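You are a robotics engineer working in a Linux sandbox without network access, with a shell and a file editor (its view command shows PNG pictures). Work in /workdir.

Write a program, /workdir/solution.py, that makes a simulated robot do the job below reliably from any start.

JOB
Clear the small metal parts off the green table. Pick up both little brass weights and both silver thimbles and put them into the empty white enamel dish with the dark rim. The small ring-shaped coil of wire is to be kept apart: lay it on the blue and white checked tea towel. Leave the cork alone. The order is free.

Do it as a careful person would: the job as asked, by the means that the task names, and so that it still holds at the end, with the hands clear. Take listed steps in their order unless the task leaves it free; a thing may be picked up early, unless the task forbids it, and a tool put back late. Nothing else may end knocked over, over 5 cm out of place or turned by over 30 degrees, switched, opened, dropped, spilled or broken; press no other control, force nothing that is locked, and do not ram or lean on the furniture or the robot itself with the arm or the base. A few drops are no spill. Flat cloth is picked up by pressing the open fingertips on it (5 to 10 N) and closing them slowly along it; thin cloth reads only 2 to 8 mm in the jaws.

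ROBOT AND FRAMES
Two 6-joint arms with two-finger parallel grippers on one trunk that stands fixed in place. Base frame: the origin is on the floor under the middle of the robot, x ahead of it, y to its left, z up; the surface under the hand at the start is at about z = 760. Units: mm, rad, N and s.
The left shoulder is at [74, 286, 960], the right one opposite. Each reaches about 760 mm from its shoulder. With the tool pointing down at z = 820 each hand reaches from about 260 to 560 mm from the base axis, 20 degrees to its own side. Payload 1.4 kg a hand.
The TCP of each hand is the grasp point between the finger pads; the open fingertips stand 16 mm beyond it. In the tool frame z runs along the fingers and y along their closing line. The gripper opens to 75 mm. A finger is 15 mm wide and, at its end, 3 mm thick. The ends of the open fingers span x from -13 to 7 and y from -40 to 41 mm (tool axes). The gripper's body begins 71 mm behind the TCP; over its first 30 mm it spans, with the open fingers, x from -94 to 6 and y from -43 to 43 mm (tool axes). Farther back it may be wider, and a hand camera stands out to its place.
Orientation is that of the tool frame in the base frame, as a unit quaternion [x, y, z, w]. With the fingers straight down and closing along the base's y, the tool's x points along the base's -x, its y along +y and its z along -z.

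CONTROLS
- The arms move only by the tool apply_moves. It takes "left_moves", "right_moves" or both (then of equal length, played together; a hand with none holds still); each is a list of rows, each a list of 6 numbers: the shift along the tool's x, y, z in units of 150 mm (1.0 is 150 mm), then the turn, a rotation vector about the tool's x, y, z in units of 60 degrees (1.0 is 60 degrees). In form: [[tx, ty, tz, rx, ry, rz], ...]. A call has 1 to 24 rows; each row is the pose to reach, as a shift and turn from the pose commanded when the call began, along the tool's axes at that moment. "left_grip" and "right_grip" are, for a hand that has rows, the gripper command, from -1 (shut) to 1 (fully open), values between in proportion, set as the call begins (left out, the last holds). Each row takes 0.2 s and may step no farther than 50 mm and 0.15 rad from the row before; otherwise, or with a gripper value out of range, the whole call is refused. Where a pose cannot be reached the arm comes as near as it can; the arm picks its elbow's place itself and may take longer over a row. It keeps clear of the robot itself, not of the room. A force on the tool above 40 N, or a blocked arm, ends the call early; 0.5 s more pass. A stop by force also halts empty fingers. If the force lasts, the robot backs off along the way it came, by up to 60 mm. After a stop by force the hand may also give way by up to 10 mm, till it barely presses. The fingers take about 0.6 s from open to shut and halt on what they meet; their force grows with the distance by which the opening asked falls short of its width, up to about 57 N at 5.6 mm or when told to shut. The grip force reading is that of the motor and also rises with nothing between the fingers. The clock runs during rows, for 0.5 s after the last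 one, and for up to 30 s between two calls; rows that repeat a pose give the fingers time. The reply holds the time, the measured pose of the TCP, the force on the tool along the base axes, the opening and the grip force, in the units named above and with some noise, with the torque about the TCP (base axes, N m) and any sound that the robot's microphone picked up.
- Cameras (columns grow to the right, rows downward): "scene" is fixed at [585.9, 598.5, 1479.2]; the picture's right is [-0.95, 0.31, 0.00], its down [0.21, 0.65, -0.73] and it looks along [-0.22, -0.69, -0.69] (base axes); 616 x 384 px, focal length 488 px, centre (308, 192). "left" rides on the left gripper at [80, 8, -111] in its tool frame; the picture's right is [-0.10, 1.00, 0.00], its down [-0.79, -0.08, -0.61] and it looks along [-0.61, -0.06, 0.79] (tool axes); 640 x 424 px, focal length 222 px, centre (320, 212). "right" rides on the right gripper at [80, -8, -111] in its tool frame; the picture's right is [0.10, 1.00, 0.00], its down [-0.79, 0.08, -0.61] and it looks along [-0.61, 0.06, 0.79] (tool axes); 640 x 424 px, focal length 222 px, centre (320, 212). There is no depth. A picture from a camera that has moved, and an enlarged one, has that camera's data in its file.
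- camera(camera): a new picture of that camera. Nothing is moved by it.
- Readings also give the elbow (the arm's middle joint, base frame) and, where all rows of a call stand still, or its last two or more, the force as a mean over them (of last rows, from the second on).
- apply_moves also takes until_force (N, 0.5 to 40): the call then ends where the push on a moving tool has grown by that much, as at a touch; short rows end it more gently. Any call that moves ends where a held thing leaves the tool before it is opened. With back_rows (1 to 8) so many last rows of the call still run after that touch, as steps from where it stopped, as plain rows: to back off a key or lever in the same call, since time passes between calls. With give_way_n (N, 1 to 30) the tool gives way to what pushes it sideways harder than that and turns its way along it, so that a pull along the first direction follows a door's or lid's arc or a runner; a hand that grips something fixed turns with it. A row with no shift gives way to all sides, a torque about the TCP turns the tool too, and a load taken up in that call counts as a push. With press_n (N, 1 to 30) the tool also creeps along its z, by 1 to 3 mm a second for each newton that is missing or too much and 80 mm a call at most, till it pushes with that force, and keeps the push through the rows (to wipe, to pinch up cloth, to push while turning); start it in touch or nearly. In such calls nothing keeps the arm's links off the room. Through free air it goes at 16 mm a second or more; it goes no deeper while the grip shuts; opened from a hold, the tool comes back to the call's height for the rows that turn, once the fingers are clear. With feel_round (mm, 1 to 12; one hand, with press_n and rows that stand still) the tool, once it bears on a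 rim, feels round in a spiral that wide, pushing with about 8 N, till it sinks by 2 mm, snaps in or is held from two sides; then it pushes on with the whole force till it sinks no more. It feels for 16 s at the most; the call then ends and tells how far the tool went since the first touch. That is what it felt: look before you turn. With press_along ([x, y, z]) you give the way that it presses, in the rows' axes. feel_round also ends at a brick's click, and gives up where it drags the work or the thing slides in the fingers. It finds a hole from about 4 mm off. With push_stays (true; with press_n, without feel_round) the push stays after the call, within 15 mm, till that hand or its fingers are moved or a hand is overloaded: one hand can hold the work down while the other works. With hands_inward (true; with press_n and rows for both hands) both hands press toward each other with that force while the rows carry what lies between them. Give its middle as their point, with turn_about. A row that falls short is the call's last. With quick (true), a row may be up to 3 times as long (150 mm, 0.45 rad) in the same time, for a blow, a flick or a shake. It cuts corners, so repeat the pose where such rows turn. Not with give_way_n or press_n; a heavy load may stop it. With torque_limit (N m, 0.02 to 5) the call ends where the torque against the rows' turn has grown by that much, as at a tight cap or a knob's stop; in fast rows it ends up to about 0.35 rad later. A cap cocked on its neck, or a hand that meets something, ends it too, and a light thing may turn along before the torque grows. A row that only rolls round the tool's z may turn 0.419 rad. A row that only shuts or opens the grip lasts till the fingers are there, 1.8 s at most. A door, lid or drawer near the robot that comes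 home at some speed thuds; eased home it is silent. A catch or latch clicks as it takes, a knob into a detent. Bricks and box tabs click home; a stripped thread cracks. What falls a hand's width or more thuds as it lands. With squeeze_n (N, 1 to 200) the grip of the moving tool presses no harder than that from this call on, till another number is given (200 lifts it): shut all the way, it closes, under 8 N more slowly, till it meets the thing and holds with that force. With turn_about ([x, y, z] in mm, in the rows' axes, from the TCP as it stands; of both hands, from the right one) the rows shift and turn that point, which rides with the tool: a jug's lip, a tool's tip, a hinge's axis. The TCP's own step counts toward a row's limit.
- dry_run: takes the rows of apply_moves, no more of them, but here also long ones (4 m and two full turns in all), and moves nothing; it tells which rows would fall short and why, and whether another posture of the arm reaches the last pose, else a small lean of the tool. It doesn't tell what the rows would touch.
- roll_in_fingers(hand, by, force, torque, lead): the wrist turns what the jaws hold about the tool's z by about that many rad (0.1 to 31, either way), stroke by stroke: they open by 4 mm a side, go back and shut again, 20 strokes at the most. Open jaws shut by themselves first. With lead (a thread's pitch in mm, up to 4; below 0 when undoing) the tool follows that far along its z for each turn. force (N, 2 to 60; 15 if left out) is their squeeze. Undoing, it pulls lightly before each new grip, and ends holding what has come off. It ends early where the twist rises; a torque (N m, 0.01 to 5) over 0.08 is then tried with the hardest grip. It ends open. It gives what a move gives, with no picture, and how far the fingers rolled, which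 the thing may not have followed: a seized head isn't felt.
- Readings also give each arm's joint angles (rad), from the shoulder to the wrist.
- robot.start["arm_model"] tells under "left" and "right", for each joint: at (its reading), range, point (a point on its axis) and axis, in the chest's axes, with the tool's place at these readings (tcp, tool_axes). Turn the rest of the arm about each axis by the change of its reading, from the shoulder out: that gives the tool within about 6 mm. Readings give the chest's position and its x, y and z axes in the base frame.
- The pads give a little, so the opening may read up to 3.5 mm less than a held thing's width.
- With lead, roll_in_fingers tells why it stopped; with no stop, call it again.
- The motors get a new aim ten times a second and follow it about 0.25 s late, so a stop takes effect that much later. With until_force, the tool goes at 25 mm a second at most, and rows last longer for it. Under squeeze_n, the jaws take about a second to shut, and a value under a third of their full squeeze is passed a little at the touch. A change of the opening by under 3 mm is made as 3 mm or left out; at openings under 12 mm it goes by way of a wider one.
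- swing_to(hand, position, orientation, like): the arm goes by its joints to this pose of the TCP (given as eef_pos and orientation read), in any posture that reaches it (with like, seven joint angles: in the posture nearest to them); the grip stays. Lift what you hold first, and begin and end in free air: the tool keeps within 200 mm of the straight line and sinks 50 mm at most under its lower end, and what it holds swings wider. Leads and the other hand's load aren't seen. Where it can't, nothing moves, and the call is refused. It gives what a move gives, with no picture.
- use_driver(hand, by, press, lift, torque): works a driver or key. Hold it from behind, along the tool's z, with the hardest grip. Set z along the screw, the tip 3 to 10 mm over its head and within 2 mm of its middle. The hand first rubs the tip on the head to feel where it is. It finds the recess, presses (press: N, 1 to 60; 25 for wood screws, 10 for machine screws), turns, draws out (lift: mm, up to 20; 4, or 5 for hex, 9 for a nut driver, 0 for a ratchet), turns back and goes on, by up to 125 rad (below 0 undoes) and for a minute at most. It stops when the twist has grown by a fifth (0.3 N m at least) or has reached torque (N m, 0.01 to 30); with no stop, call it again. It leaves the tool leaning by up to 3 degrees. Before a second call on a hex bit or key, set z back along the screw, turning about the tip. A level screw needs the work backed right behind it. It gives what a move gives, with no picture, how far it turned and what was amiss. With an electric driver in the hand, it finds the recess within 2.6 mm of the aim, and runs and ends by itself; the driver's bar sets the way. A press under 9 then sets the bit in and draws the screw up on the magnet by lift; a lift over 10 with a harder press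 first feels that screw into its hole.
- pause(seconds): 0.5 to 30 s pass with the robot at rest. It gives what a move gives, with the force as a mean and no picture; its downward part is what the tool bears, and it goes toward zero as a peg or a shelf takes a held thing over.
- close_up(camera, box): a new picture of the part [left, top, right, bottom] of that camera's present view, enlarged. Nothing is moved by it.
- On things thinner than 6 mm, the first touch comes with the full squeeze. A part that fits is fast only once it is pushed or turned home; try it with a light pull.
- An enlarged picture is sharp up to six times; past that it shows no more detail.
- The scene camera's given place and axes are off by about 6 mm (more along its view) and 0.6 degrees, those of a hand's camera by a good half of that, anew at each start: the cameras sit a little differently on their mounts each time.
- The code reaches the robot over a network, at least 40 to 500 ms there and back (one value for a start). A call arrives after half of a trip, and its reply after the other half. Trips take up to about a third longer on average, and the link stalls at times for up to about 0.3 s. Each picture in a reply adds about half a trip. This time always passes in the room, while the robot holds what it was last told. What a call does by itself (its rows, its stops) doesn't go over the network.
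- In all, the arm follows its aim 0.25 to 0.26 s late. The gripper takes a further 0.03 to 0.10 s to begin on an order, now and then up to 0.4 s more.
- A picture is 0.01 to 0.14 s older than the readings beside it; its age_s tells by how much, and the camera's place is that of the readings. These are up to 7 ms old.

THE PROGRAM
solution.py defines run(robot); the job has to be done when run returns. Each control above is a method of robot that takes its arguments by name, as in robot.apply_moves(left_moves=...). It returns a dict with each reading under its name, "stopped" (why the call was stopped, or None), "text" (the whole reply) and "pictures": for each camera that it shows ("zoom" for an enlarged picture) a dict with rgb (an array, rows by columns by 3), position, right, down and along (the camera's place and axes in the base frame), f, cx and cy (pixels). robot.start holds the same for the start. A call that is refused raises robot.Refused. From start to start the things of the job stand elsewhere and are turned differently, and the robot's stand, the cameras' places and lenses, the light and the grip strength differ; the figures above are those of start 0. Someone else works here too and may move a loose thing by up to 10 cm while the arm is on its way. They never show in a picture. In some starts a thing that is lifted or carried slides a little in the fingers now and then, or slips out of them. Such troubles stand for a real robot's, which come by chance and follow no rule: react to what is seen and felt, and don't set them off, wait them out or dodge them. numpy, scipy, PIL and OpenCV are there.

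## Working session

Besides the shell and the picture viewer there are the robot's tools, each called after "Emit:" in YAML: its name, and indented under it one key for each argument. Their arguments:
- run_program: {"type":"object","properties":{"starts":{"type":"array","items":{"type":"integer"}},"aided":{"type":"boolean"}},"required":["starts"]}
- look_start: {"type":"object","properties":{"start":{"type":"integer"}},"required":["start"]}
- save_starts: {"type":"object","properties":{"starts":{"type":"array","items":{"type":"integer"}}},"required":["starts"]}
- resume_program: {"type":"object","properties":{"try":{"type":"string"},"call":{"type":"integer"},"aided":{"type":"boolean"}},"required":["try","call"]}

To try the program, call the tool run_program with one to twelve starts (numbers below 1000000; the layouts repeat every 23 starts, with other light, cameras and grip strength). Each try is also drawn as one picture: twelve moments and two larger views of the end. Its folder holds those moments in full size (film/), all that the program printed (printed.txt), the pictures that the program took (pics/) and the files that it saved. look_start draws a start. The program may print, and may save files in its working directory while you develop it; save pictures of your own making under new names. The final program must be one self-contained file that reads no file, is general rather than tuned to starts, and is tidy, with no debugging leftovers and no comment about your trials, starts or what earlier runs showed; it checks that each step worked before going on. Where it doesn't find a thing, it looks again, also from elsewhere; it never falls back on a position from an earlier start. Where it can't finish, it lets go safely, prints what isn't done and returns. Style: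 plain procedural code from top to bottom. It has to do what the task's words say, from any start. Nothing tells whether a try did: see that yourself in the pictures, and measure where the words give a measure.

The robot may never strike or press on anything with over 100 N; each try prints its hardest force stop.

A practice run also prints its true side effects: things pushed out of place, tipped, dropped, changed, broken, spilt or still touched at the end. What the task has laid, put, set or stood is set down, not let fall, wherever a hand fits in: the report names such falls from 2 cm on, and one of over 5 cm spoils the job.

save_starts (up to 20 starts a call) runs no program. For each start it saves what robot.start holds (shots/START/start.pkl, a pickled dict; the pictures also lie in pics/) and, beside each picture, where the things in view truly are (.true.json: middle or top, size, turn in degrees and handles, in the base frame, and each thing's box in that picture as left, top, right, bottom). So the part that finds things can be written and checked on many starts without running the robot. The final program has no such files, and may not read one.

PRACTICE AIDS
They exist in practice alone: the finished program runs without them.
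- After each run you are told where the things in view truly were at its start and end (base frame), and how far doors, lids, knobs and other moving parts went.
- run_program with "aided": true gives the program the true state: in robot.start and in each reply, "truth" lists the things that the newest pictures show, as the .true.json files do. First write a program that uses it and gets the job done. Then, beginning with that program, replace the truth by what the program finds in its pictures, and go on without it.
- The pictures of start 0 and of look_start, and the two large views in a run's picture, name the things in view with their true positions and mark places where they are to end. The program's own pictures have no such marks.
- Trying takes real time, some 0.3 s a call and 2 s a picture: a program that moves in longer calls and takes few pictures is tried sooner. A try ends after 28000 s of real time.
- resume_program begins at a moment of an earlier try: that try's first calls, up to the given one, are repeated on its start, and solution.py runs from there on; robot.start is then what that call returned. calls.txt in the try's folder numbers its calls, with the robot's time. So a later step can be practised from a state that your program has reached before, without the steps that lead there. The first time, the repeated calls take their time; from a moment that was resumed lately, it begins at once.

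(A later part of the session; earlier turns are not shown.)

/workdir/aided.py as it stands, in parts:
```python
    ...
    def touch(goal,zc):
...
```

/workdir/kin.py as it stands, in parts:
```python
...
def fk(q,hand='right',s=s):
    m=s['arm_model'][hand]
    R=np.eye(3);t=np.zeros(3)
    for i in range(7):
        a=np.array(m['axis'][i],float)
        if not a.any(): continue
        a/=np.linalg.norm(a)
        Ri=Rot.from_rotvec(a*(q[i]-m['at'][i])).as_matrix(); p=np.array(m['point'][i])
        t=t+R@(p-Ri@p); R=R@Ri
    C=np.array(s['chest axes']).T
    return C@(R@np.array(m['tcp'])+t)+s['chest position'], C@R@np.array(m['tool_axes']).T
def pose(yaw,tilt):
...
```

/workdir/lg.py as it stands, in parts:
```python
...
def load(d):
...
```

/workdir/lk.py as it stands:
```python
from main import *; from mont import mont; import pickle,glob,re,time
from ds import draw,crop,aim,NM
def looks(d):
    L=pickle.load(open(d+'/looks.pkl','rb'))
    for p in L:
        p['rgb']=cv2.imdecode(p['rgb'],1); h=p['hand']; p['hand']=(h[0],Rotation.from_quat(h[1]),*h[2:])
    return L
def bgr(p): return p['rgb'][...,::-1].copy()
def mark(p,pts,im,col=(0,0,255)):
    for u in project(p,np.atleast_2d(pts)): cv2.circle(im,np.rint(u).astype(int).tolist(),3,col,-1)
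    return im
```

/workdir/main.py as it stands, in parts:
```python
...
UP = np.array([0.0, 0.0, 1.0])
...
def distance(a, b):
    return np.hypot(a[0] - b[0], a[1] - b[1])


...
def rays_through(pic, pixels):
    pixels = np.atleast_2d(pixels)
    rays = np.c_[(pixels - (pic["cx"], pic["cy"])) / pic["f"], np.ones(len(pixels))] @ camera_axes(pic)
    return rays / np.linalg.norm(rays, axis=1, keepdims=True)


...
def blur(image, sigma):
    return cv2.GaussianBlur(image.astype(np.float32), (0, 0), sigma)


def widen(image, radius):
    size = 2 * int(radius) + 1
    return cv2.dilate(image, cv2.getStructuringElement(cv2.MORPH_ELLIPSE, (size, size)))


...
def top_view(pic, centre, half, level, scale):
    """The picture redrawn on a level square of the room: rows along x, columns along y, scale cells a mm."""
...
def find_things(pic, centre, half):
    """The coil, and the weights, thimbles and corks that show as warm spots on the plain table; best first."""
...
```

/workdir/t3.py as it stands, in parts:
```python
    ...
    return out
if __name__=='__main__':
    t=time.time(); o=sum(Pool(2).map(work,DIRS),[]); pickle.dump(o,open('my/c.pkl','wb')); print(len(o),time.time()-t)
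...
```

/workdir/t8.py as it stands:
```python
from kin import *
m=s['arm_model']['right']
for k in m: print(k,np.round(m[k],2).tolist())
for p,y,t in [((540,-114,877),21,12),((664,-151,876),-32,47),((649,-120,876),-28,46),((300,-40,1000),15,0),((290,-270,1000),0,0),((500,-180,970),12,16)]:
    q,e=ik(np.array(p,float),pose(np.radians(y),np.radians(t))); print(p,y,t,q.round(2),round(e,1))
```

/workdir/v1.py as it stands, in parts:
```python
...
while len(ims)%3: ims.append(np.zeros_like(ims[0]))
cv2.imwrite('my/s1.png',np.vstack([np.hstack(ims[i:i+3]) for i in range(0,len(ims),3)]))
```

```bash
cd /workdir && sed -i 's/^for k in m: print.*/for k in m: print(k,m[k]) if k not in ("at","range","point","axis") else 0/' t8.py && python t8.py; for s in 12; do cut -c1-200 runs/011_start$s/notes.txt | grep -v "plan_pick\|dry " | sed -n 8,200p; done
```

```text
slides [False, False, False, False, False, False, False]
tcp [318.6, -232.2, 32.7]
tool_axes [[-1.0, 0.0002, -0.0009], [0.0002, 1.0, 0.006], [0.0009, 0.006, -1.0]]
(540, -114, 877) 21 12 [0.37 1.16 0.43 1.34 1.57 0.  ] 0.0
(664, -151, 876) -32 47 [0.36 1.33 0.24 0.99 2.19 0.73] 0.3
(649, -120, 876) -28 46 [0.41 1.2  0.5  0.87 2.17 0.72] 0.0
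(300, -40, 1000) 15 0 [0.77 0.49 1.13 1.52 1.57 0.5 ] 0.0
(290, -270, 1000) 0 0 [0.11 0.02 1.73 1.39 1.57 0.11] 0.0
(500, -180, 970) 12 16 [0.27 0.67 0.95 1.24 1.59 0.05] 0.0
#18 survey -> [<large weight (250,-106) 1.02> <small weight (321,-106) 0.93> <thimble (286,-7) 0.77> <thimble (401,-205) 0.77> <coil (387,-17) 0.77> <coil (385,-44) 0.76> <thimble (409,-238) 0.73> <th
#18 left_to_do -> [<thimble (286,-7) 0.77> <thimble (409,-238) 0.73> <thimble (401,-205) 0.77> <thimble (286,-38) 0.71> <small weight (321,-106) 0.93> <large weight (250,-106) 1.02> <large weight (250
#18 left_to_do -> [<thimble (286,-7) 0.77> <thimble (409,-238) 0.73> <thimble (401,-205) 0.77> <thimble (286,-38) 0.71> <small weight (321,-106) 0.93> <large weight (250,-106) 1.02> <large weight (250
#18 >> pick_up   <thimble (286,-7) 0.77>
 #23 find_again -> [<thimble (280,-6) 0.65> [<coil (378,-11) 0.81>]]
 #27 find_again -> [<thimble (276,-11) 0.77> []]
  #38 touch_down (275,-13,777) -> 1.59 off [ 0.6 -0.4] 9.0 10.8 8.3 4.7 3.8 5.3 3.8 3.5 0.4 0.4 -0.7
  #39 match_outline <thimble (270,-18) 0.53> hand (275,-13,779)
  #51 touch_down (269,-19,777) -> 1.69 off [0.8 0.5] 1.2 6.1 2.8 5.2 3.5 5.1 3.3 0.5 0.2 -0.6
  #52 match_outline <thimble (271,-15) 0.59> hand (270,-18,779)
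 #52 straddle -> True
 #53 grip 16.4
#55 pick_up -> <thimble (276,-11) 0.77>
#55 >> put_in_dish   <thimble (276,-11) 0.77>
 #56 plan_dish_place -> [(604,-50,764) Y25T31]
 #58 update_dish -> (-5,-1,0)
 #69 touch_down (596,-53,781) -> 15.48 off [2.6 1.9] 24.3 -1.9 1.3 3.0 15.4 -3.7 3.1 5.5 0.2 -1.0 -0.3
 #70 plan_dish_place -> [(583,-17,764) Y28T30]
 #75 update_dish -> (-1,6,0)
 #85 touch_down (578,-13,781) -> 15.24 off [-0.3  0.7] 22.7 -0.8 3.0 13.6 0.5 1.8 0.6 0.4 0.1 -0.8
 #86 plan_dish_place -> [(574,-58,764) Y25T24]
 #91 update_dish -> (0,-4,0)
 #99 touch_down (571,-63,781) -> 26.04 off [4.5 1. ] 10.9 1.7 1.9 21.6 -11.4 0.6 0.6 -0.1
 #100 plan_dish_place -> [(557,-28,764) Y29T24]
 #103 update_dish -> (-0,5,0)
 #112 touch_down (554,-24,781) -> 13.14 off [1.2 0.5] 11.6 6.2 3.4 12.0 5.6 5.6 -0.3 0.4 -0.4
 #115 update_dish -> None
 #116 identify <thimble (544,-32) 0.18 ax[ 0.3 -1.   0. ]>
#116 >> pick_up   <thimble (409,-238) 0.73>
 #121 find_again -> [<thimble (386,-246) 0.82> []]
 #126 find_again -> [<thimble (394,-243) 0.64> []]
  #138 touch_down (393,-243,777) -> 3.19 off [2.3 0.1] 3.5 7.4 8.5 7.2 5.3 3.5 4.9 3.7 1.9 0.5 0.6 -1.1
  #139 match_outline <thimble (381,-247) 0.51> hand (395,-243,780)
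  #152 touch_down (380,-247,777) -> 3.29 off [ 1.1 -0.7] 4.7 6.0 2.2 1.3 2.2 3.8 4.5 3.3 0.4 0.4 -0.6
  #153 match_outline <thimble (384,-246) 0.55> hand (381,-248,780)
 #153 straddle -> True
 #154 grip 16.4
#156 pick_up -> <thimble (394,-243) 0.64>
#156 >> put_in_dish   <thimble (394,-243) 0.64>
 #157 plan_dish_place -> [(606,-18,764) Y27T35]
 #161 update_dish -> (-2,-4,0)
 #172 touch_down (600,-25,781) -> 15.26 off [0.7 0.1] 10.4 7.2 7.7 -2.1 -1.2 4.8 4.4 -0.2 0.8 -0.0 -0.6
 #173 plan_dish_place -> [(575,-37,764) Y27T26]
 #179 update_dish -> (2,1,0)
 #188 touch_down (574,-38,781) -> 11.05 off [1.7 0.5] 6.8 13.4 5.6 7.8 2.2 5.1 0.1 0.7 -0.6
 #191 update_dish -> None
 #192 identify <thimble (583,-48) 0.21 ax[-0.6  0.8  0. ]>
#192 >> pick_up   <thimble (401,-205) 0.77>
  #194 STOP apply_moves stopped in row 2 (right hand): the force on the tool passed its limit at 40 N (the readings are from after the stop); the commanded pose is now the measured one ['stops so far:
 #196 find_again -> [None []]
#196 pick_up -> None
#196 >> pick_up   <thimble (286,-38) 0.71>
 #200 find_again -> [<small weight (315,-110) 0.93> [<coil (381,-16) 0.68>]]
 #203 find_again -> [<small weight (312,-123) 0.87> []]
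  #215 touch_down (311,-124,777) -> 1.89 off [ 0.8 -0.2] 10.1 8.3 9.8 6.0 5.4 4.2 3.6 4.8 1.4 0.4 0.4 -1.1
  #216 match_outline <small weight (304,-127) 0.73> hand (312,-124,779)
  #228 touch_down (303,-128,777) -> 1.89 off [ 0.7 -0.2] 2.7 6.3 3.5 4.5 4.3 3.8 4.0 0.2 0.3 -0.6
  #229 match_outline <small weight (305,-125) 0.83> hand (304,-128,779)
 #229 straddle -> True
 #230 grip 13.6
#232 pick_up -> <small weight (312,-123) 0.87>
#232 >> put_in_dish   <small weight (312,-123) 0.87>
 #233 plan_dish_place -> [(594,-68,764) Y3T29]
 #237 update_dish -> (-1,-5,0)
 #249 touch_down (589,-74,781) -> 11.00 off [1.5 0.7] 19.9 -0.3 4.2 17.8 0.9 -3.1 2.0 3.8 0.1 0.8 0.2 -0.6
 #252 update_dish -> (6,-6,0)
 #253 identify <large weight (613,-73) 0.42>
#253 >> pick_up   <large weight (250,-106) 1.02>
 #257 find_again -> [<large weight (240,-107) 0.93> []]
 #262 find_again -> [<large weight (237,-111) 0.91> []]
  #273 touch_down (236,-112,777) -> 2.89 off [-0.  -0.3] 9.7 10.5 10.0 5.9 4.5 3.3 4.4 3.0 0.3 0.5 -0.8
  #274 match_outline <large weight (231,-116) 0.64> hand (236,-112,780)
  #286 touch_down (230,-117,777) -> 2.69 off [0.6 0.1] 1.5 8.4 4.4 3.7 4.3 3.4 3.0 0.4 0.2 -0.6
  #287 match_outline <large weight (231,-117) 0.71> hand (231,-117,780)
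 #287 straddle -> True
 #288 grip 18.8
 #289 STOP apply_moves stopped in row 4 (right hand): the held thing left the tool; the commanded pose is now the measured one ['stops so far: 1, the hardest at 40 N', 'stopped in row 4 (right hand): 
 #298 find_again -> [<large weight (233,-112) 0.96> []]
 #304 find_again -> [<large weight (230,-115) 0.90> []]
  #315 touch_down (229,-116,777) -> 2.09 off [0.8 0.1] 9.7 9.9 7.1 7.0 4.7 5.3 3.3 3.5 0.4 0.3 -0.5
  #316 match_outline <large weight (223,-123) 0.63> hand (230,-116,779)
  #327 touch_down (223,-124,777) -> 2.39 off [1.4 1.6] 1.9 5.2 5.5 4.8 4.2 3.8 1.0 0.3 -0.5
  #328 match_outline <large weight (224,-120) 0.71> hand (224,-123,780)
 #328 straddle -> True
 #329 grip 19.0
#331 pick_up -> <large weight (230,-115) 0.90>
#331 >> put_in_dish   <large weight (230,-115) 0.90>
 #332 plan_dish_place -> [(567,-14,764) Y29T27]
 #336 update_dish -> (-4,5,0)
 #347 touch_down (560,-11,781) -> 15.47 off [-0.8  0.4] 4.7 10.8 1.6 5.6 3.8 3.0 4.1 1.2 0.3 0.3 -0.5
 #348 plan_dish_place -> [(556,-53,764) Y26T21]
 #353 update_dish -> (0,-1,0)
 #366 touch_down (554,-55,781) -> 9.56 off [1.4 0.8] 15.7 2.6 1.0 4.4 20.2 -5.2 0.8 1.5 5.2 -0.0 0.2 0.5 -0.8
 #369 update_dish -> (12,5,0)
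 #370 identify <large weight (582,-40) 0.67 ax[-0.6  0.8  0. ]>
#370 >> pick_up   <large weight (250,-138) 0.69>
 #376 find_again -> [None [<coil (305,-88) 0.65>]]
#376 pick_up -> None
#376 >> pick_up   <coil (387,-17) 0.77>
 #380 update_dish -> (-23,11,0)
 #381 find_again -> [<coil (388,-24) 0.82> []]
 #384 find_again -> [<coil (384,-32) 0.78> []]
  #394 touch_down (381,-34,777) -> 7.94 off [-1.  -0.4] 12.9 7.4 9.6 6.5 3.6 4.8 3.0 0.4 0.3 -0.5
  #395 match_outline <coil (373,-39) 0.68> hand (380,-35,785)
  #402 touch_down (370,-41,777) -> 24.04 off [1.6 1. ] 5.2 6.9 0.4 0.9 -0.0
  #403 match_outline <coil (384,-29) 0.71> hand (372,-40,802)
  #416 touch_down (381,-31,777) -> 8.24 off [0.7 0.7] -0.4 11.2 8.6 5.1 6.7 5.2 4.8 1.7 0.3 0.4 -0.9
  #417 match_outline <coil (372,-38) 0.68> hand (382,-31,786)
  #430 touch_down (370,-40,777) -> 8.14 off [0.7 1.3] 6.4 6.0 2.8 1.8 3.3 5.4 3.2 1.6 0.3 0.2 -0.9
  #431 match_outline <coil (372,-36) 0.64> hand (371,-39,786)
 #431 straddle -> True
 #432 grip 52.8
#434 pick_up -> <coil (384,-32) 0.78>
#434 >> lay_on_towel   <coil (384,-32) 0.78>
 #437 find_towel -> [(367,182,760) 84.98]
 #446 touch_down (365,180,777) -> 11.94 off [ 0.4 -0.5] 12.8 10.0 9.9 5.5 9.8 6.1 0.4 0.1 -2.0
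 #450 match_outline <coil (383,206) 0.68> hand (365,178,869)
#450 >> survey  
 #453 find_towel -> [None 0]
  #457 STOP apply_moves None ['right hand out of reach, approached as far as the arm can: row 1 (row 1: joint 4 at its end (1 is at the shoulder); short by 10.0 mm and 0.052 rad)', 'stops so far: 1, t
  #458 STOP apply_moves None ['right hand out of reach, approached as far as the arm can: row 1 (row 1: joint 4 at its end (1 is at the shoulder); short by 11.0 mm and 0.07 rad)', 'stops so far: 1, th
 #459 find_towel -> [(416,303,760) 58.36]
 #464 find_towel -> [None 0]
#466 survey -> [<coil (376,206) 0.64> <coil (591,-418) 0.61> <thimble (613,205) 0.54 ax[0. 1. 0.]> <thimble (288,117) 0.51 ax[1. 0. 0.]> <thimble (286,173) 0.51 ax[1. 0. 0.]> <thimble (473,172) 0.48 a
#466 >> count_in_dish  
 #469 update_dish -> (0,4,0)
 #470 find_in_dish -> [<small weight (630,-62) 0.94> <large weight (581,-44) 0.82> <thimble (570,-15) 0.62> <thimble (611,-31) 0.57>]
#470 left_to_do -> []
#471 END clock 445.7 cpu 49
```

```bash
cd /workdir && cat > t9.py <<'E'
# observations of true parts, for checking a calibration
from lk import *; import kin
TR={'009_start0':[(429,-62),(409,-267),(588,-246),(382,-162),(394,-214),(610,-140)],
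'011_start3':[(369,-116),(420,-268),(494,-275),(261,-217),(391,-357),(634,-194)],
'011_start5':[(389,-136),(290,-330),(378,-251),(229,-35),(359,-311),(581,-184)],
'011_start12':[(376,-52),(277,-38),(385,-249),(235,-137),(307,-142),(570,-50)],
'011_start20':[(419,-59),(350,-155),(546,-192),(433,-112),(370,-56),(690,-127)],
'011_start22':[(501,-86),(359,-183),(439,-253),(347,-70),(405,-141),(642,-112)],
'011_start39':[(373,-83),(262,-139),(447,-138),(252,-193),(248,-99),(580,-163)]}
KD=['coil','thimble','thimble','large weight','small weight']
out={}
for r,T in TR.items():
    L=looks('runs/'+r); by={p['n']:p for p in L}; obs=[]; touch=[]
    for p in L: p['q']=kin.ik(p['hand'][0],p['hand'][1].as_matrix())[0]; p['q']=np.insert(p['q'],2,0)
    def add(p,kind,foot,tag,dz=0):
        c=[(distance(foot,t),t) for t,k in zip(T,KD) if k==kind]
        if c and min(c)[0]<55: 
            d=np.r_[foot[:2],770+dz]-p['position']; obs.append(dict(q=p['q'],eye=p['position'],ray=d/np.linalg.norm(d),true=np.r_[min(c)[1],770],tag=tag,n=p['n']))
    S=[p for p in L if p['stack']==['survey'] and p['n']<22]
    for p in S:
        if p['f']>300:
            ray=rays_through(p,(p['rgb'].shape[1]/2,p['rgb'].shape[0]/2))[0]
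            for t in find_things(p,p['position']+ray*(760-p['position'][2])/ray[2],240):
                if t['score']>.68: add(p,t['kind'],t['foot'],'L')
    for l in open('runs/'+r+'/notes.txt'):
        m=re.match(r'\s*#(\d+) touch_down \(.*?\) -> (\S+)',l)
        if m: h=float(m[2])
        m=re.match(r'\s*#(\d+) find_again -> \[<([a-z ]+) \((-?\d+),(-?\d+)\)',l)
        if m: add(by[int(m[1])],m[2],np.array([float(m[3]),float(m[4])]),'H')
        m=re.match(r'\s*#(\d+) match_outline <([a-z ]+) \((-?\d+),(-?\d+)\)',l)
        if m and 'straddle' in by[int(m[1])]['stack']:
            p=by[int(m[1])]; add(p,m[2],np.array([float(m[3]),float(m[4])]),'T',h*(h<13))
            if h<13: touch.append(dict(q=p['q'],hand=p['hand']))
    out[r]=dict(obs=obs,touch=touch,whole=[p for p in S if p['f']<300])
    print(r,len(obs),len(touch),len(out[r]['whole']))
pickle.dump(out,open('my/cal.pkl','wb'))
E
python t9.py
cat > t10.py <<'E'
from lk import *; import kin
D=pickle.load(open('my/cal.pkl','rb')); M=kin.s['arm_model']['right']; C=np.array(kin.s['chest position'])
def chain(q):
    T=np.eye(4)
    for pt,ax,a in zip(M['point'],M['axis'],q-np.array(M['at'])):
        R=Rotation.from_rotvec(a*np.array(ax)).as_matrix(); S=np.eye(4); S[:3,:3]=R; S[:3,3]=(pt+C)-R@(pt+C); T=T@S
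    return T
def corr(q,d): return chain(q+d)@np.linalg.inv(chain(q))
def resid(R,d,dz=0):
    e=[]
    for o in R['obs']:
        T=corr(o['q'],d); eye=T[:3,:3]@o['eye']+T[:3,3]+dz*UP; ray=T[:3,:3]@o['ray']
        e.append((eye+ray*(770-eye[2])/ray[2]-o['true'])[:2])
    z=[]
    for t in R['touch']:
        T=corr(t['q'],d); p,turn,op,_=t['hand']; tips=p+turn.apply([(x,y,16) for x in (-7,7) for y in (-op/2-2,op/2+2)])
        z.append((tips@T[:3,:3].T+T[:3,3])[:,2].min()+dz-760)
    return np.array(e),np.array(z)
def report(R,d,dz=0,center=False):
    e,z=resid(R,d,dz); tags=np.array([o['tag'] for o in R['obs']])
    if center: e=e-np.median(e[tags=='T'],0)
    n=np.linalg.norm(e,axis=1)
    return ' '.join(f"{t}:{np.median(n[tags==t]):.1f}/{np.percentile(n[tags==t],85):.1f}" for t in 'LHT')+f' z {z.round(0)}'
if __name__=='__main__':
  for r,R in D.items():
    print(r,'raw',report(R,np.zeros(7)))
    def f(x):
        e,z=resid(R,x[:7],x[7]); return np.r_[e.ravel()/2,z/1.5,x[:7]/0.04,x[7]/3]
    x=least_squares(f,np.zeros(8),loss='soft_l1',x_scale=[.02]*7+[3]).x
    print('   fit',np.degrees(x[:7]).round(1),x[7].round(1),report(R,x[:7],x[7]))
E
python t10.py
```

```text
009_start0 30 6 3
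011_start3 33 10 3
011_start5 28 6 3
011_start12 38 13 3
011_start20 27 6 3
011_start22 27 7 3
011_start39 38 13 3
009_start0 raw L:4.9/8.3 H:3.2/3.6 T:5.9/6.5 z [ 0. -1. -0. -1.  1.  1.]
   fit [ 0.6 -0.3 -0.  -0.5  0.8  1.2 -0.4] -2.2 L:2.2/2.8 H:1.5/2.5 T:2.0/3.1 z [2. 0. 1. 0. 2. 2.]
011_start3 raw L:15.0/31.8 H:9.1/50.9 T:5.0/6.9 z [2. 2. 2. 2. 2. 1. 2. 2. 3. 3.]
   fit [ 0.9  0.8 -0.  -3.4  4.6  2.2  0.2] -7.4 L:5.2/8.8 H:3.9/53.7 T:3.8/5.7 z [ 1.  1.  0.  0.  0. -0.  1.  0.  1.  1.]
011_start5 raw L:12.1/19.8 H:2.7/9.2 T:4.1/6.8 z [ 2.  2. -0.  0.  0.  1.]
   fit [ 0.5  0.9 -0.  -1.3  1.4  1.8  0.9] 1.0 L:2.3/4.7 H:3.0/4.9 T:3.7/5.9 z [ 2.  2. -0.  0.  1.  0.]
011_start12 raw L:26.8/37.1 H:25.6/31.1 T:22.0/24.4 z [2. 2. 3. 3. 2. 2. 3. 3. 2. 2. 8. 8. 8.]
   fit [-3.2  1.7  0.  -2.3  4.7 -1.1  0.2] -1.0 L:4.3/8.3 H:9.8/11.7 T:6.7/10.9 z [-2. -1. -0.  0. -1. -0.  1.  1.  0.  1.  1.  1.  1.]
011_start20 raw L:21.6/36.6 H:7.0/14.3 T:7.3/9.9 z [-2. -2. -1. -3. -3. -3.]
   fit [-0.1  0.2  0.   0.9 -2.5 -1.9 -4.3] 6.5 L:3.0/6.2 H:2.0/4.4 T:1.3/1.8 z [-1. -0.  1.  0.  0.  0.]
011_start22 raw L:14.5/29.2 H:11.4/13.5 T:11.3/16.8 z [-3. -3. -3. -3. -3. -4. -4.]
   fit [ 1.6  0.1  0.   1.4 -3.5  1.2 -2.8] 8.0 L:1.3/2.5 H:1.9/3.6 T:2.2/7.0 z [-0. -0. -0. -0.  0. -1. -0.]
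011_start39 raw L:30.8/38.5 H:21.2/27.1 T:10.5/16.4 z [4. 4. 4. 3. 3. 4. 4. 4. 4. 4. 4. 9. 8.]
   fit [ 0.5 -0.1  0.  -2.4  4.6  3.7 -3.2] -11.0 L:2.2/15.2 H:4.2/10.3 T:4.0/5.5 z [ 1.  1.  1.  1.  1. -0. -0. -1. -1. -0. -0.  3.  2.]
```

```bash
cd /workdir && cat > t11.py <<'E'
from t10 import *
import itertools,sys
def feats(p):
    v=top_view(p,p['hand'][0]*[0,0,0]+(480,-150,0),450,760,1.0)
    g=np.log(v['rgb'].mean(2)+20); g=g-blur(g,12); g=np.clip(128+300*g,0,255).astype(np.uint8)
    k,d=cv2.SIFT_create(2000,contrastThreshold=0.02).detectAndCompute(g,1-widen((~v['seen']).astype(np.uint8),8))
    pts=np.array([x.pt[::-1] for x in k])+v['corner']
    return np.c_[pts,np.full(len(pts),760)],d,g
ims=[]
for r,R in D.items():
    t0=time.time(); W=R['whole']; F=[feats(p) for p in W]; pairs=[]
    for a,b in itertools.combinations(range(len(W)),2):
        near=(distance(F[a][0].T[:,:,None],F[b][0].T[:,None,:])<70).astype(np.uint8)
        ms=cv2.BFMatcher().knnMatch(F[a][1],F[b][1],2,mask=near)
        ij=np.array([(m[0].queryIdx,m[0].trainIdx) for m in ms if len(m)==2 and m[0].distance<0.7*m[1].distance])
        pairs.append((a,b,F[a][0][ij[:,0]],F[b][0][ij[:,1]]))
    def land(p,pts,x):
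        T=corr(p['q'],x[:7]); eye=T[:3,:3]@p['position']+T[:3,3]+x[7]*UP; ray=(pts-p['position'])@T[:3,:3].T
        return (eye+ray*((760-eye[2])/ray[:,2:]))[:,:2]
    def f(x,tol):
        e=[]
        for a,b,A,B in pairs:
            u=(W[a]['position']-W[b]['position'])[:2]; u/=np.linalg.norm(u)
            g=land(W[a],A,x)-land(W[b],B,x); e+=[g@u/tol/2,g@(u[1],-u[0])/tol]
        return np.r_[np.concatenate(e),x[:7]/np.radians([.3,.5,1,1,3,3,3])*PW,x[7]/5*PW]
    PW=1
    x=np.zeros(8)
    for tol in (12,5,3): x=least_squares(f,x,loss='cauchy',x_scale=[.02]*7+[3],args=[tol]).x
    print(r,[len(p[2]) for p in pairs],'inl',(abs(f(x,3))<1).mean().round(2),'t',round(time.time()-t0,1))
    print('   raw',report(R,np.zeros(7),0,True))
    print('   fit',np.degrees(x[:7]).round(1),x[7].round(1),report(R,x[:7],x[7],True))
    if r[-2:] in('39','12'):
        row=[cv2.cvtColor(f_[2],8) for f_ in F]
        for a,b,A,B in pairs:
            ok=np.linalg.norm(land(W[a],A,x)-land(W[b],B,x),axis=1)<6
            for pa,pb,o in zip(A,B,ok):
                c=np.array([30,-600]); cv2.line(row[b],np.int32(pa[:2]-c)[::-1].tolist(),np.int32(pb[:2]-c)[::-1].tolist(),(0,255,0) if o else (0,0,255),2)
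        ims.append(cv2.resize(np.hstack(row),None,fx=.7,fy=.7,interpolation=3))
cv2.imwrite('my/s1.png',np.vstack(ims))
E
python t11.py
```

```text
009_start0 [61, 21, 55] inl 0.45 t 3.3
   raw L:7.3/9.6 H:3.5/5.1 T:2.2/3.3 z [ 0. -1. -0. -1.  1.  1.]
   fit [ 0.   1.3  0.  -1.2  1.   1.  -0.2] 1.0 L:5.1/7.7 H:5.6/7.0 T:3.4/7.0 z [-5. -3. -3. -3. -3. -3.]
011_start3 [101, 28, 107] inl 0.52 t 3.1
   raw L:15.2/27.6 H:7.7/48.8 T:2.5/3.7 z [2. 2. 2. 2. 2. 1. 2. 2. 3. 3.]
   fit [ 0.   1.9 -0.  -3.9  5.7  1.8  0.8] 1.5 L:10.0/13.0 H:6.8/56.9 T:4.5/5.7 z [4. 5. 5. 5. 6. 6. 8. 7. 6. 6.]
011_start5 [115, 23, 61] inl 0.42 t 2.7
   raw L:12.6/18.7 H:4.8/8.1 T:1.8/5.8 z [ 2.  2. -0.  0.  0.  1.]
   fit [ 0.1  2.8 -0.  -4.2  4.2  2.1  1.4] -0.7 L:7.1/9.3 H:2.0/6.1 T:2.1/9.0 z [-0. -0. -3. -2. -0. -4.]
011_start12 [97, 48, 41] inl 0.57 t 2.3
   raw L:23.4/28.1 H:10.2/16.2 T:6.1/11.5 z [2. 2. 3. 3. 2. 2. 3. 3. 2. 2. 8. 8. 8.]
   fit [13.4  1.  -0.  -2.9  7.8  0.2  3. ] 3.7 L:29.4/32.1 H:20.0/24.0 T:18.5/21.9 z [10. 11. 11. 11. 10. 10. 11. 11. 11. 11. 11. 11. 11.]
011_start20 [68, 30, 53] inl 0.58 t 2.8
   raw L:16.2/29.9 H:5.6/7.5 T:2.9/4.2 z [-2. -2. -1. -3. -3. -3.]
   fit [ 0.   1.1 -0.  -2.  -0.9 -1.4 -4.4] 0.4 L:2.5/7.1 H:2.3/3.3 T:1.3/3.3 z [-2. -2. -1. -1. -1. -2.]
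011_start22 [60, 20, 54] inl 0.42 t 2.8
   raw L:9.4/19.5 H:4.5/8.8 T:3.1/9.9 z [-3. -3. -3. -3. -3. -4. -4.]
   fit [ 0.1  0.4  0.  -2.7 -0.9  1.2 -4. ] -0.8 L:8.8/9.7 H:2.4/4.6 T:1.6/8.4 z [3. 3. 3. 3. 3. 4. 3.]
011_start39 [94, 51, 115] inl 0.52 t 3.2
   raw L:26.9/30.1 H:11.0/17.0 T:4.2/5.9 z [4. 4. 4. 3. 3. 4. 4. 4. 4. 4. 4. 9. 8.]
   fit [ 0.1  1.7  0.  -2.6  6.4  2.9 -3.2] 0.6 L:6.0/7.4 H:5.6/8.4 T:3.3/6.5 z [2. 2. 2. 2. 2. 5. 6. 6. 6. 4. 4. 4. 4.]
```

View /workdir/my/s1.png

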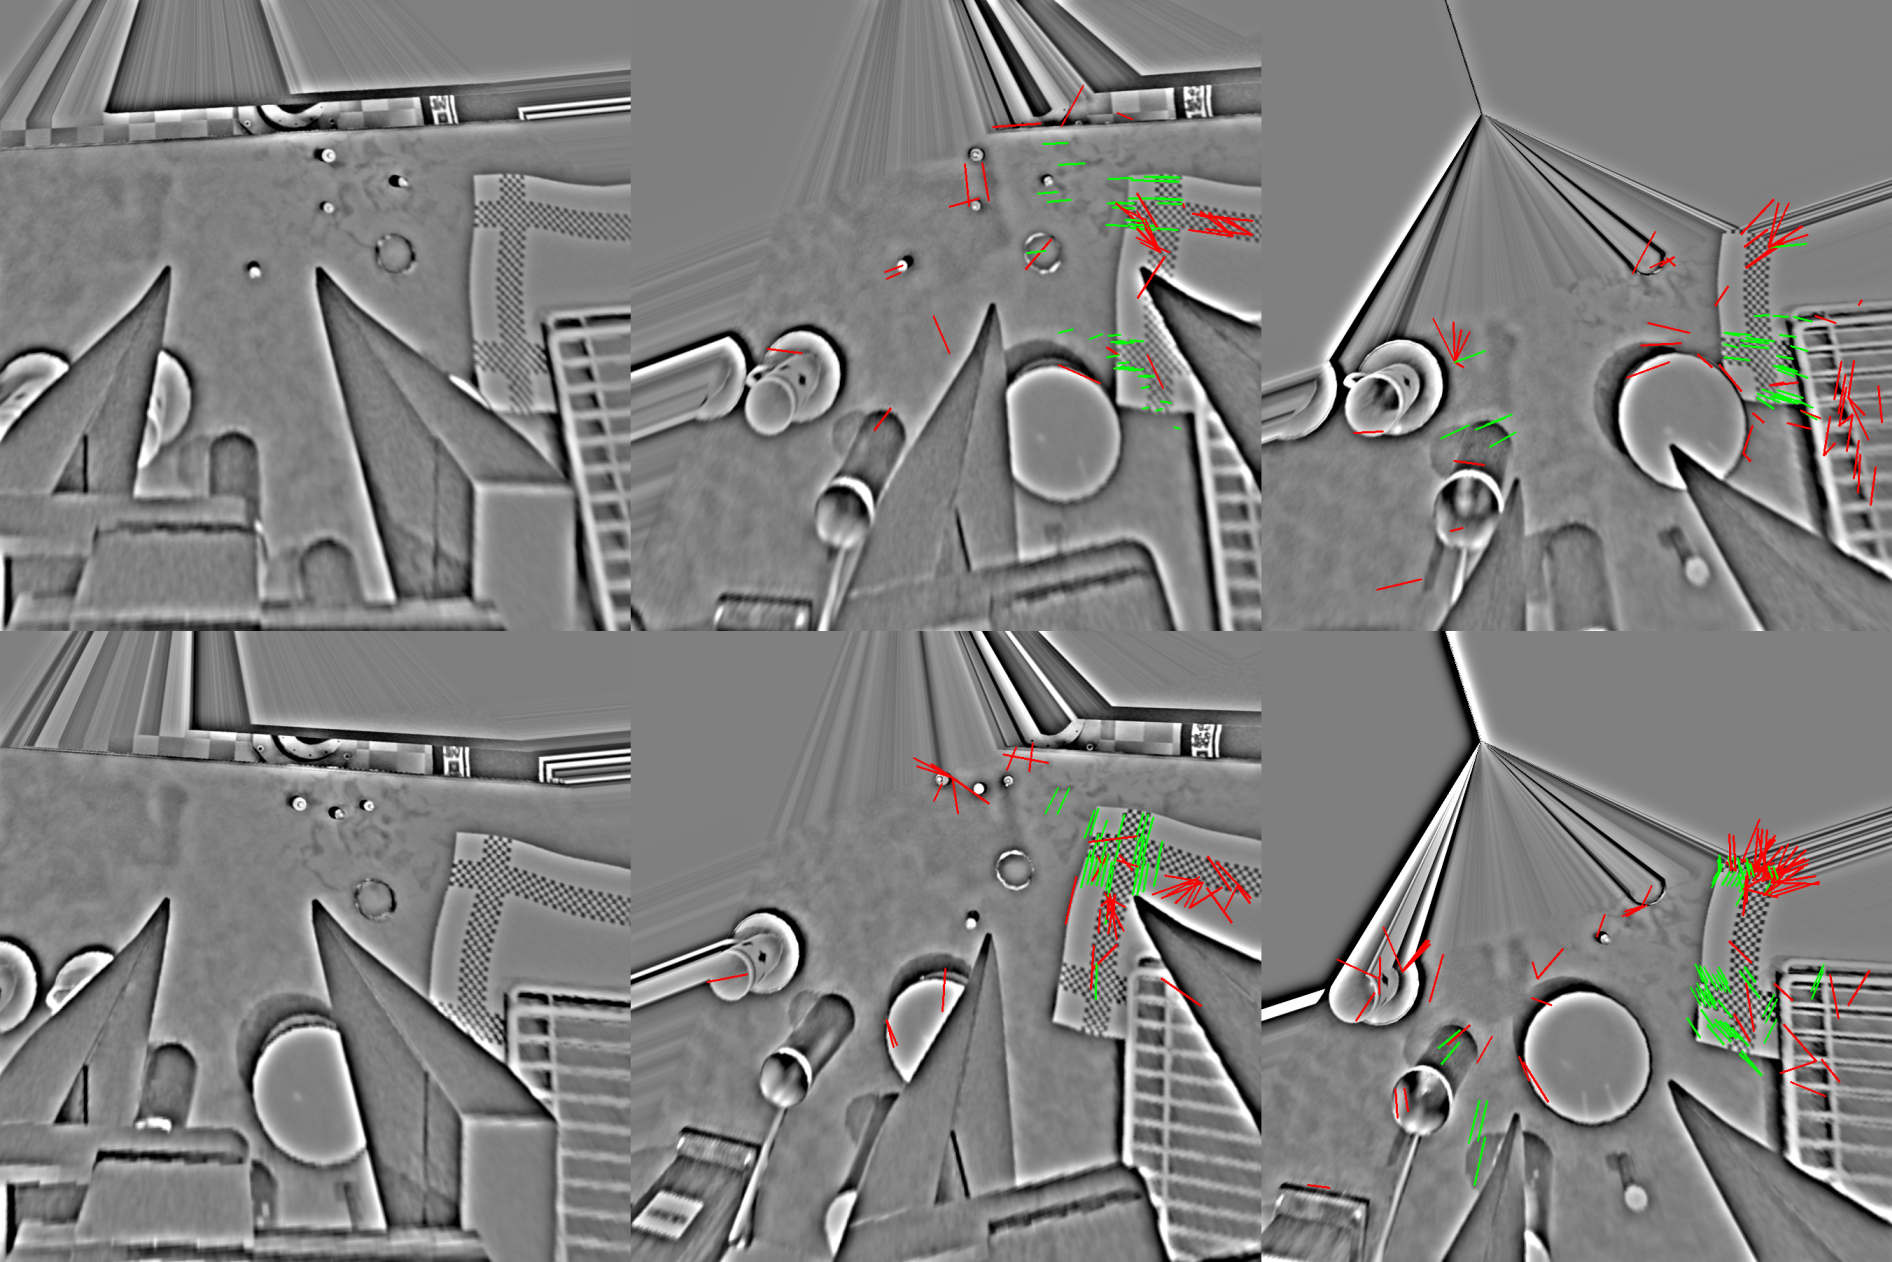

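```bash
cd /workdir && cat > t12.py <<'E'
from t10 import *
import t10
TCP=np.array(M['tcp'])+C; AX=np.array(M['tool_axes']).T
def fkq(q):
    T=chain(q); return T[:3,:3]@TCP+T[:3,3], T[:3,:3]@AX
def about(p,v,t):
    R=Rotation.from_rotvec(v).as_matrix(); T=np.eye(4); T[:3,:3]=R; T[:3,3]=p-R@p+t; return T
def Rz(a): return Rotation.from_euler('z',a).as_matrix()
def m_tool(q,x):
    p,R=fkq(q); return about(p,R@x[:3],x[3:6]*300)
def m_bear(q,x):
    p,R=fkq(q); B=Rz(q[0]); return about(p,B@x[:3],B@x[3:6]*300)
def m_wrist(q,x):
    p,R=fkq(q); B=Rz(q[0]); a4=B[:,1]; a5=np.cross(a4,R[:,2]); return about(p,x[0]*a5+x[1]*a4+x[2]*R[:,2],B@x[3:6]*300)
def m_joint(q,x): return about(np.zeros(3),np.zeros(3),x[2]*300*UP)@corr0(q,x[:7]*[1,1,0,1,1,1,1])
def m_both(q,x):
    p,R=fkq(q); return about(p,R@x[7:10],R@x[10:13]*300)@m_joint(q,x)
corr0=t10.corr
for r,R in D.items():
    if r=='011_start3': R['obs']=[o for o in R['obs'] if o['tag']!='H' or np.linalg.norm((o['eye']+o['ray']*(770-o['eye'][2])/o['ray'][2]-o['true']))<30]
    print(r)
    for name,m,n in (('tool',m_tool,6),('bear',m_bear,6),('wrist',m_wrist,6),('joint',m_joint,7),('both',m_both,13)):
        t10.corr=m; T=np.array([o['tag']=='T' for o in R['obs']])
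        def f(x):
            e,z=resid(R,x); return np.r_[(e/np.where(T,5,2)[:,None]).ravel(),z/1.5,x/0.08]
        s=least_squares(f,np.zeros(n),loss='soft_l1',x_scale=.02); x=s.x
        print(f'   {name:6}cost {s.cost:.0f}',np.degrees(x).round(1).tolist(),report(R,x).split(' z')[0])
E
python t12.py
```

```text
009_start0
   tool  cost 13 [1.6, 0.1, -0.7, 0.1, 0.3, 0.2] L:1.8/3.0 H:1.8/2.4 T:3.5/3.9
   bear  cost 13 [-1.4, 0.5, 0.6, 0.2, 0.2, 0.2] L:1.8/3.1 H:1.9/2.7 T:3.3/3.8
   wrist cost 13 [1.5, 0.5, -0.6, 0.2, 0.3, 0.2] L:1.6/3.0 H:1.9/2.7 T:3.4/3.8
   joint cost 14 [0.6, -0.2, -0.4, -0.5, 0.8, 1.2, -0.4] L:2.1/2.8 H:1.4/2.8 T:3.0/3.6
   both  cost 12 [0.2, 0.2, 0.4, -0.1, 0.4, 0.3, -0.4, 0.9, -0.1, -0.3, -0.4, 0.0, 0.2] L:1.6/3.2 H:1.0/2.2 T:3.4/4.0
011_start3
   tool  cost 69 [3.8, 2.0, -0.6, 0.2, 0.3, -0.0] L:7.2/12.0 H:3.5/6.4 T:4.9/7.2
   bear  cost 57 [-2.8, 2.5, -0.1, -0.0, 0.1, -0.1] L:7.2/9.1 H:3.1/6.7 T:5.3/6.9
   wrist cost 57 [2.8, 2.5, 0.1, -0.0, 0.0, -0.1] L:6.5/9.1 H:3.6/6.7 T:5.1/6.7
   joint cost 49 [0.9, 1.0, -1.3, -3.4, 4.6, 2.3, 0.1] L:4.7/8.4 H:2.6/6.1 T:4.1/5.6
   both  cost 33 [-0.1, 0.8, -2.3, -3.0, 6.9, 1.4, -0.6, -0.6, -2.9, 1.0, -2.5, 0.4, -0.5] L:1.2/3.6 H:5.0/10.9 T:4.3/4.5
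011_start5
   tool  cost 26 [2.5, 0.6, 0.2, 0.3, 0.0, 0.1] L:2.1/5.5 H:2.2/4.7 T:2.1/6.6
   bear  cost 27 [-2.4, 0.8, -0.7, 0.0, -0.0, 0.2] L:2.3/4.7 H:1.8/4.9 T:3.0/7.2
   wrist cost 27 [2.3, 0.8, 0.7, 0.0, -0.1, 0.2] L:2.4/4.8 H:1.7/5.0 T:3.0/7.1
   joint cost 28 [0.4, 1.3, 0.5, -1.4, 1.3, 1.8, 0.8] L:2.5/4.4 H:3.1/4.7 T:4.0/5.4
   both  cost 16 [-1.7, 0.6, 0.2, -2.6, 2.1, 0.8, 0.3, 1.9, -0.8, -1.1, 2.0, 2.1, 0.8] L:1.5/2.9 H:2.1/3.7 T:3.3/4.3
011_start12
   tool  cost 124 [-2.6, 5.1, 0.5, 0.7, -3.7, -0.4] L:6.3/21.7 H:5.9/7.8 T:4.8/10.3
   bear  cost 112 [3.0, 2.3, -2.3, -2.6, -3.3, -0.3] L:4.4/15.0 H:7.3/11.3 T:4.9/11.2
   wrist cost 112 [-3.0, 2.3, 2.3, -2.6, -3.4, -0.2] L:4.6/15.0 H:7.7/11.1 T:4.9/11.1
   joint cost 96 [-3.4, 1.6, -0.1, -1.9, 4.5, -1.3, -0.0] L:4.0/8.3 H:9.3/11.9 T:7.5/11.1
   both  cost 64 [-2.8, 1.4, -5.8, -8.2, 11.1, 2.1, -0.5, -2.5, -3.2, 1.5, 2.6, 1.7, -2.4] L:4.2/6.0 H:6.1/9.2 T:5.7/8.6
011_start20
   tool  cost 48 [-2.8, -1.4, -3.6, 0.4, 0.6, 0.6] L:4.8/7.5 H:5.6/8.9 T:1.7/3.8
   bear  cost 29 [2.0, -2.6, 4.3, 0.3, 0.2, 0.7] L:2.8/7.4 H:3.6/5.3 T:2.4/3.2
   wrist cost 24 [-1.8, -2.6, -4.2, 0.3, 0.4, 0.6] L:2.5/5.5 H:2.4/4.7 T:2.7/3.1
   joint cost 27 [-0.1, 0.5, 1.6, 0.9, -2.6, -1.9, -4.3] L:3.6/6.0 H:1.8/4.3 T:1.2/1.7
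   both  cost 19 [0.6, 0.2, 3.4, -0.1, -1.3, -0.7, -1.5, -2.1, -1.5, -2.1, 1.1, -0.9, 2.6] L:2.3/7.3 H:1.4/2.2 T:1.9/2.7
011_start22
   tool  cost 38 [1.0, -2.8, -2.7, 0.4, 1.1, 0.7] L:3.8/11.1 H:2.2/4.1 T:2.7/8.7
   bear  cost 19 [-1.3, -2.6, 3.9, 1.0, 0.7, 0.6] L:3.4/3.7 H:1.7/3.5 T:2.5/8.1
   wrist cost 22 [1.6, -2.6, -3.7, 1.0, 1.0, 0.7] L:3.8/4.3 H:1.6/3.2 T:2.0/7.8
   joint cost 14 [1.4, 0.2, 1.8, 1.5, -3.7, 1.0, -2.9] L:1.4/2.0 H:2.2/3.0 T:2.5/7.3
   both  cost 12 [1.1, 0.0, 1.6, 0.5, -3.1, 1.8, -1.5, -0.3, -0.0, -1.4, 1.2, 0.7, 0.4] L:0.8/1.8 H:2.3/3.4 T:2.4/7.0
011_start39
   tool  cost 137 [4.1, 2.3, -5.9, 0.4, -2.0, -0.4] L:9.3/17.9 H:3.8/9.7 T:5.3/6.7
   bear  cost 116 [-3.1, 4.5, 3.2, -0.4, -2.3, -0.6] L:3.0/15.9 H:3.8/7.8 T:5.4/7.8
   wrist cost 116 [3.1, 4.4, -3.3, -0.4, -2.3, -0.5] L:3.0/15.0 H:3.7/7.7 T:5.5/7.6
   joint cost 110 [0.3, 0.2, -1.8, -2.2, 4.3, 3.4, -3.4] L:2.2/14.4 H:4.0/9.6 T:5.0/7.3
   both  cost 104 [0.3, 0.4, -4.3, -4.1, 7.3, 3.6, -3.8, -2.3, -2.1, 0.2, -0.4, -0.5, -1.5] L:3.0/7.6 H:4.7/10.5 T:5.6/9.4
```

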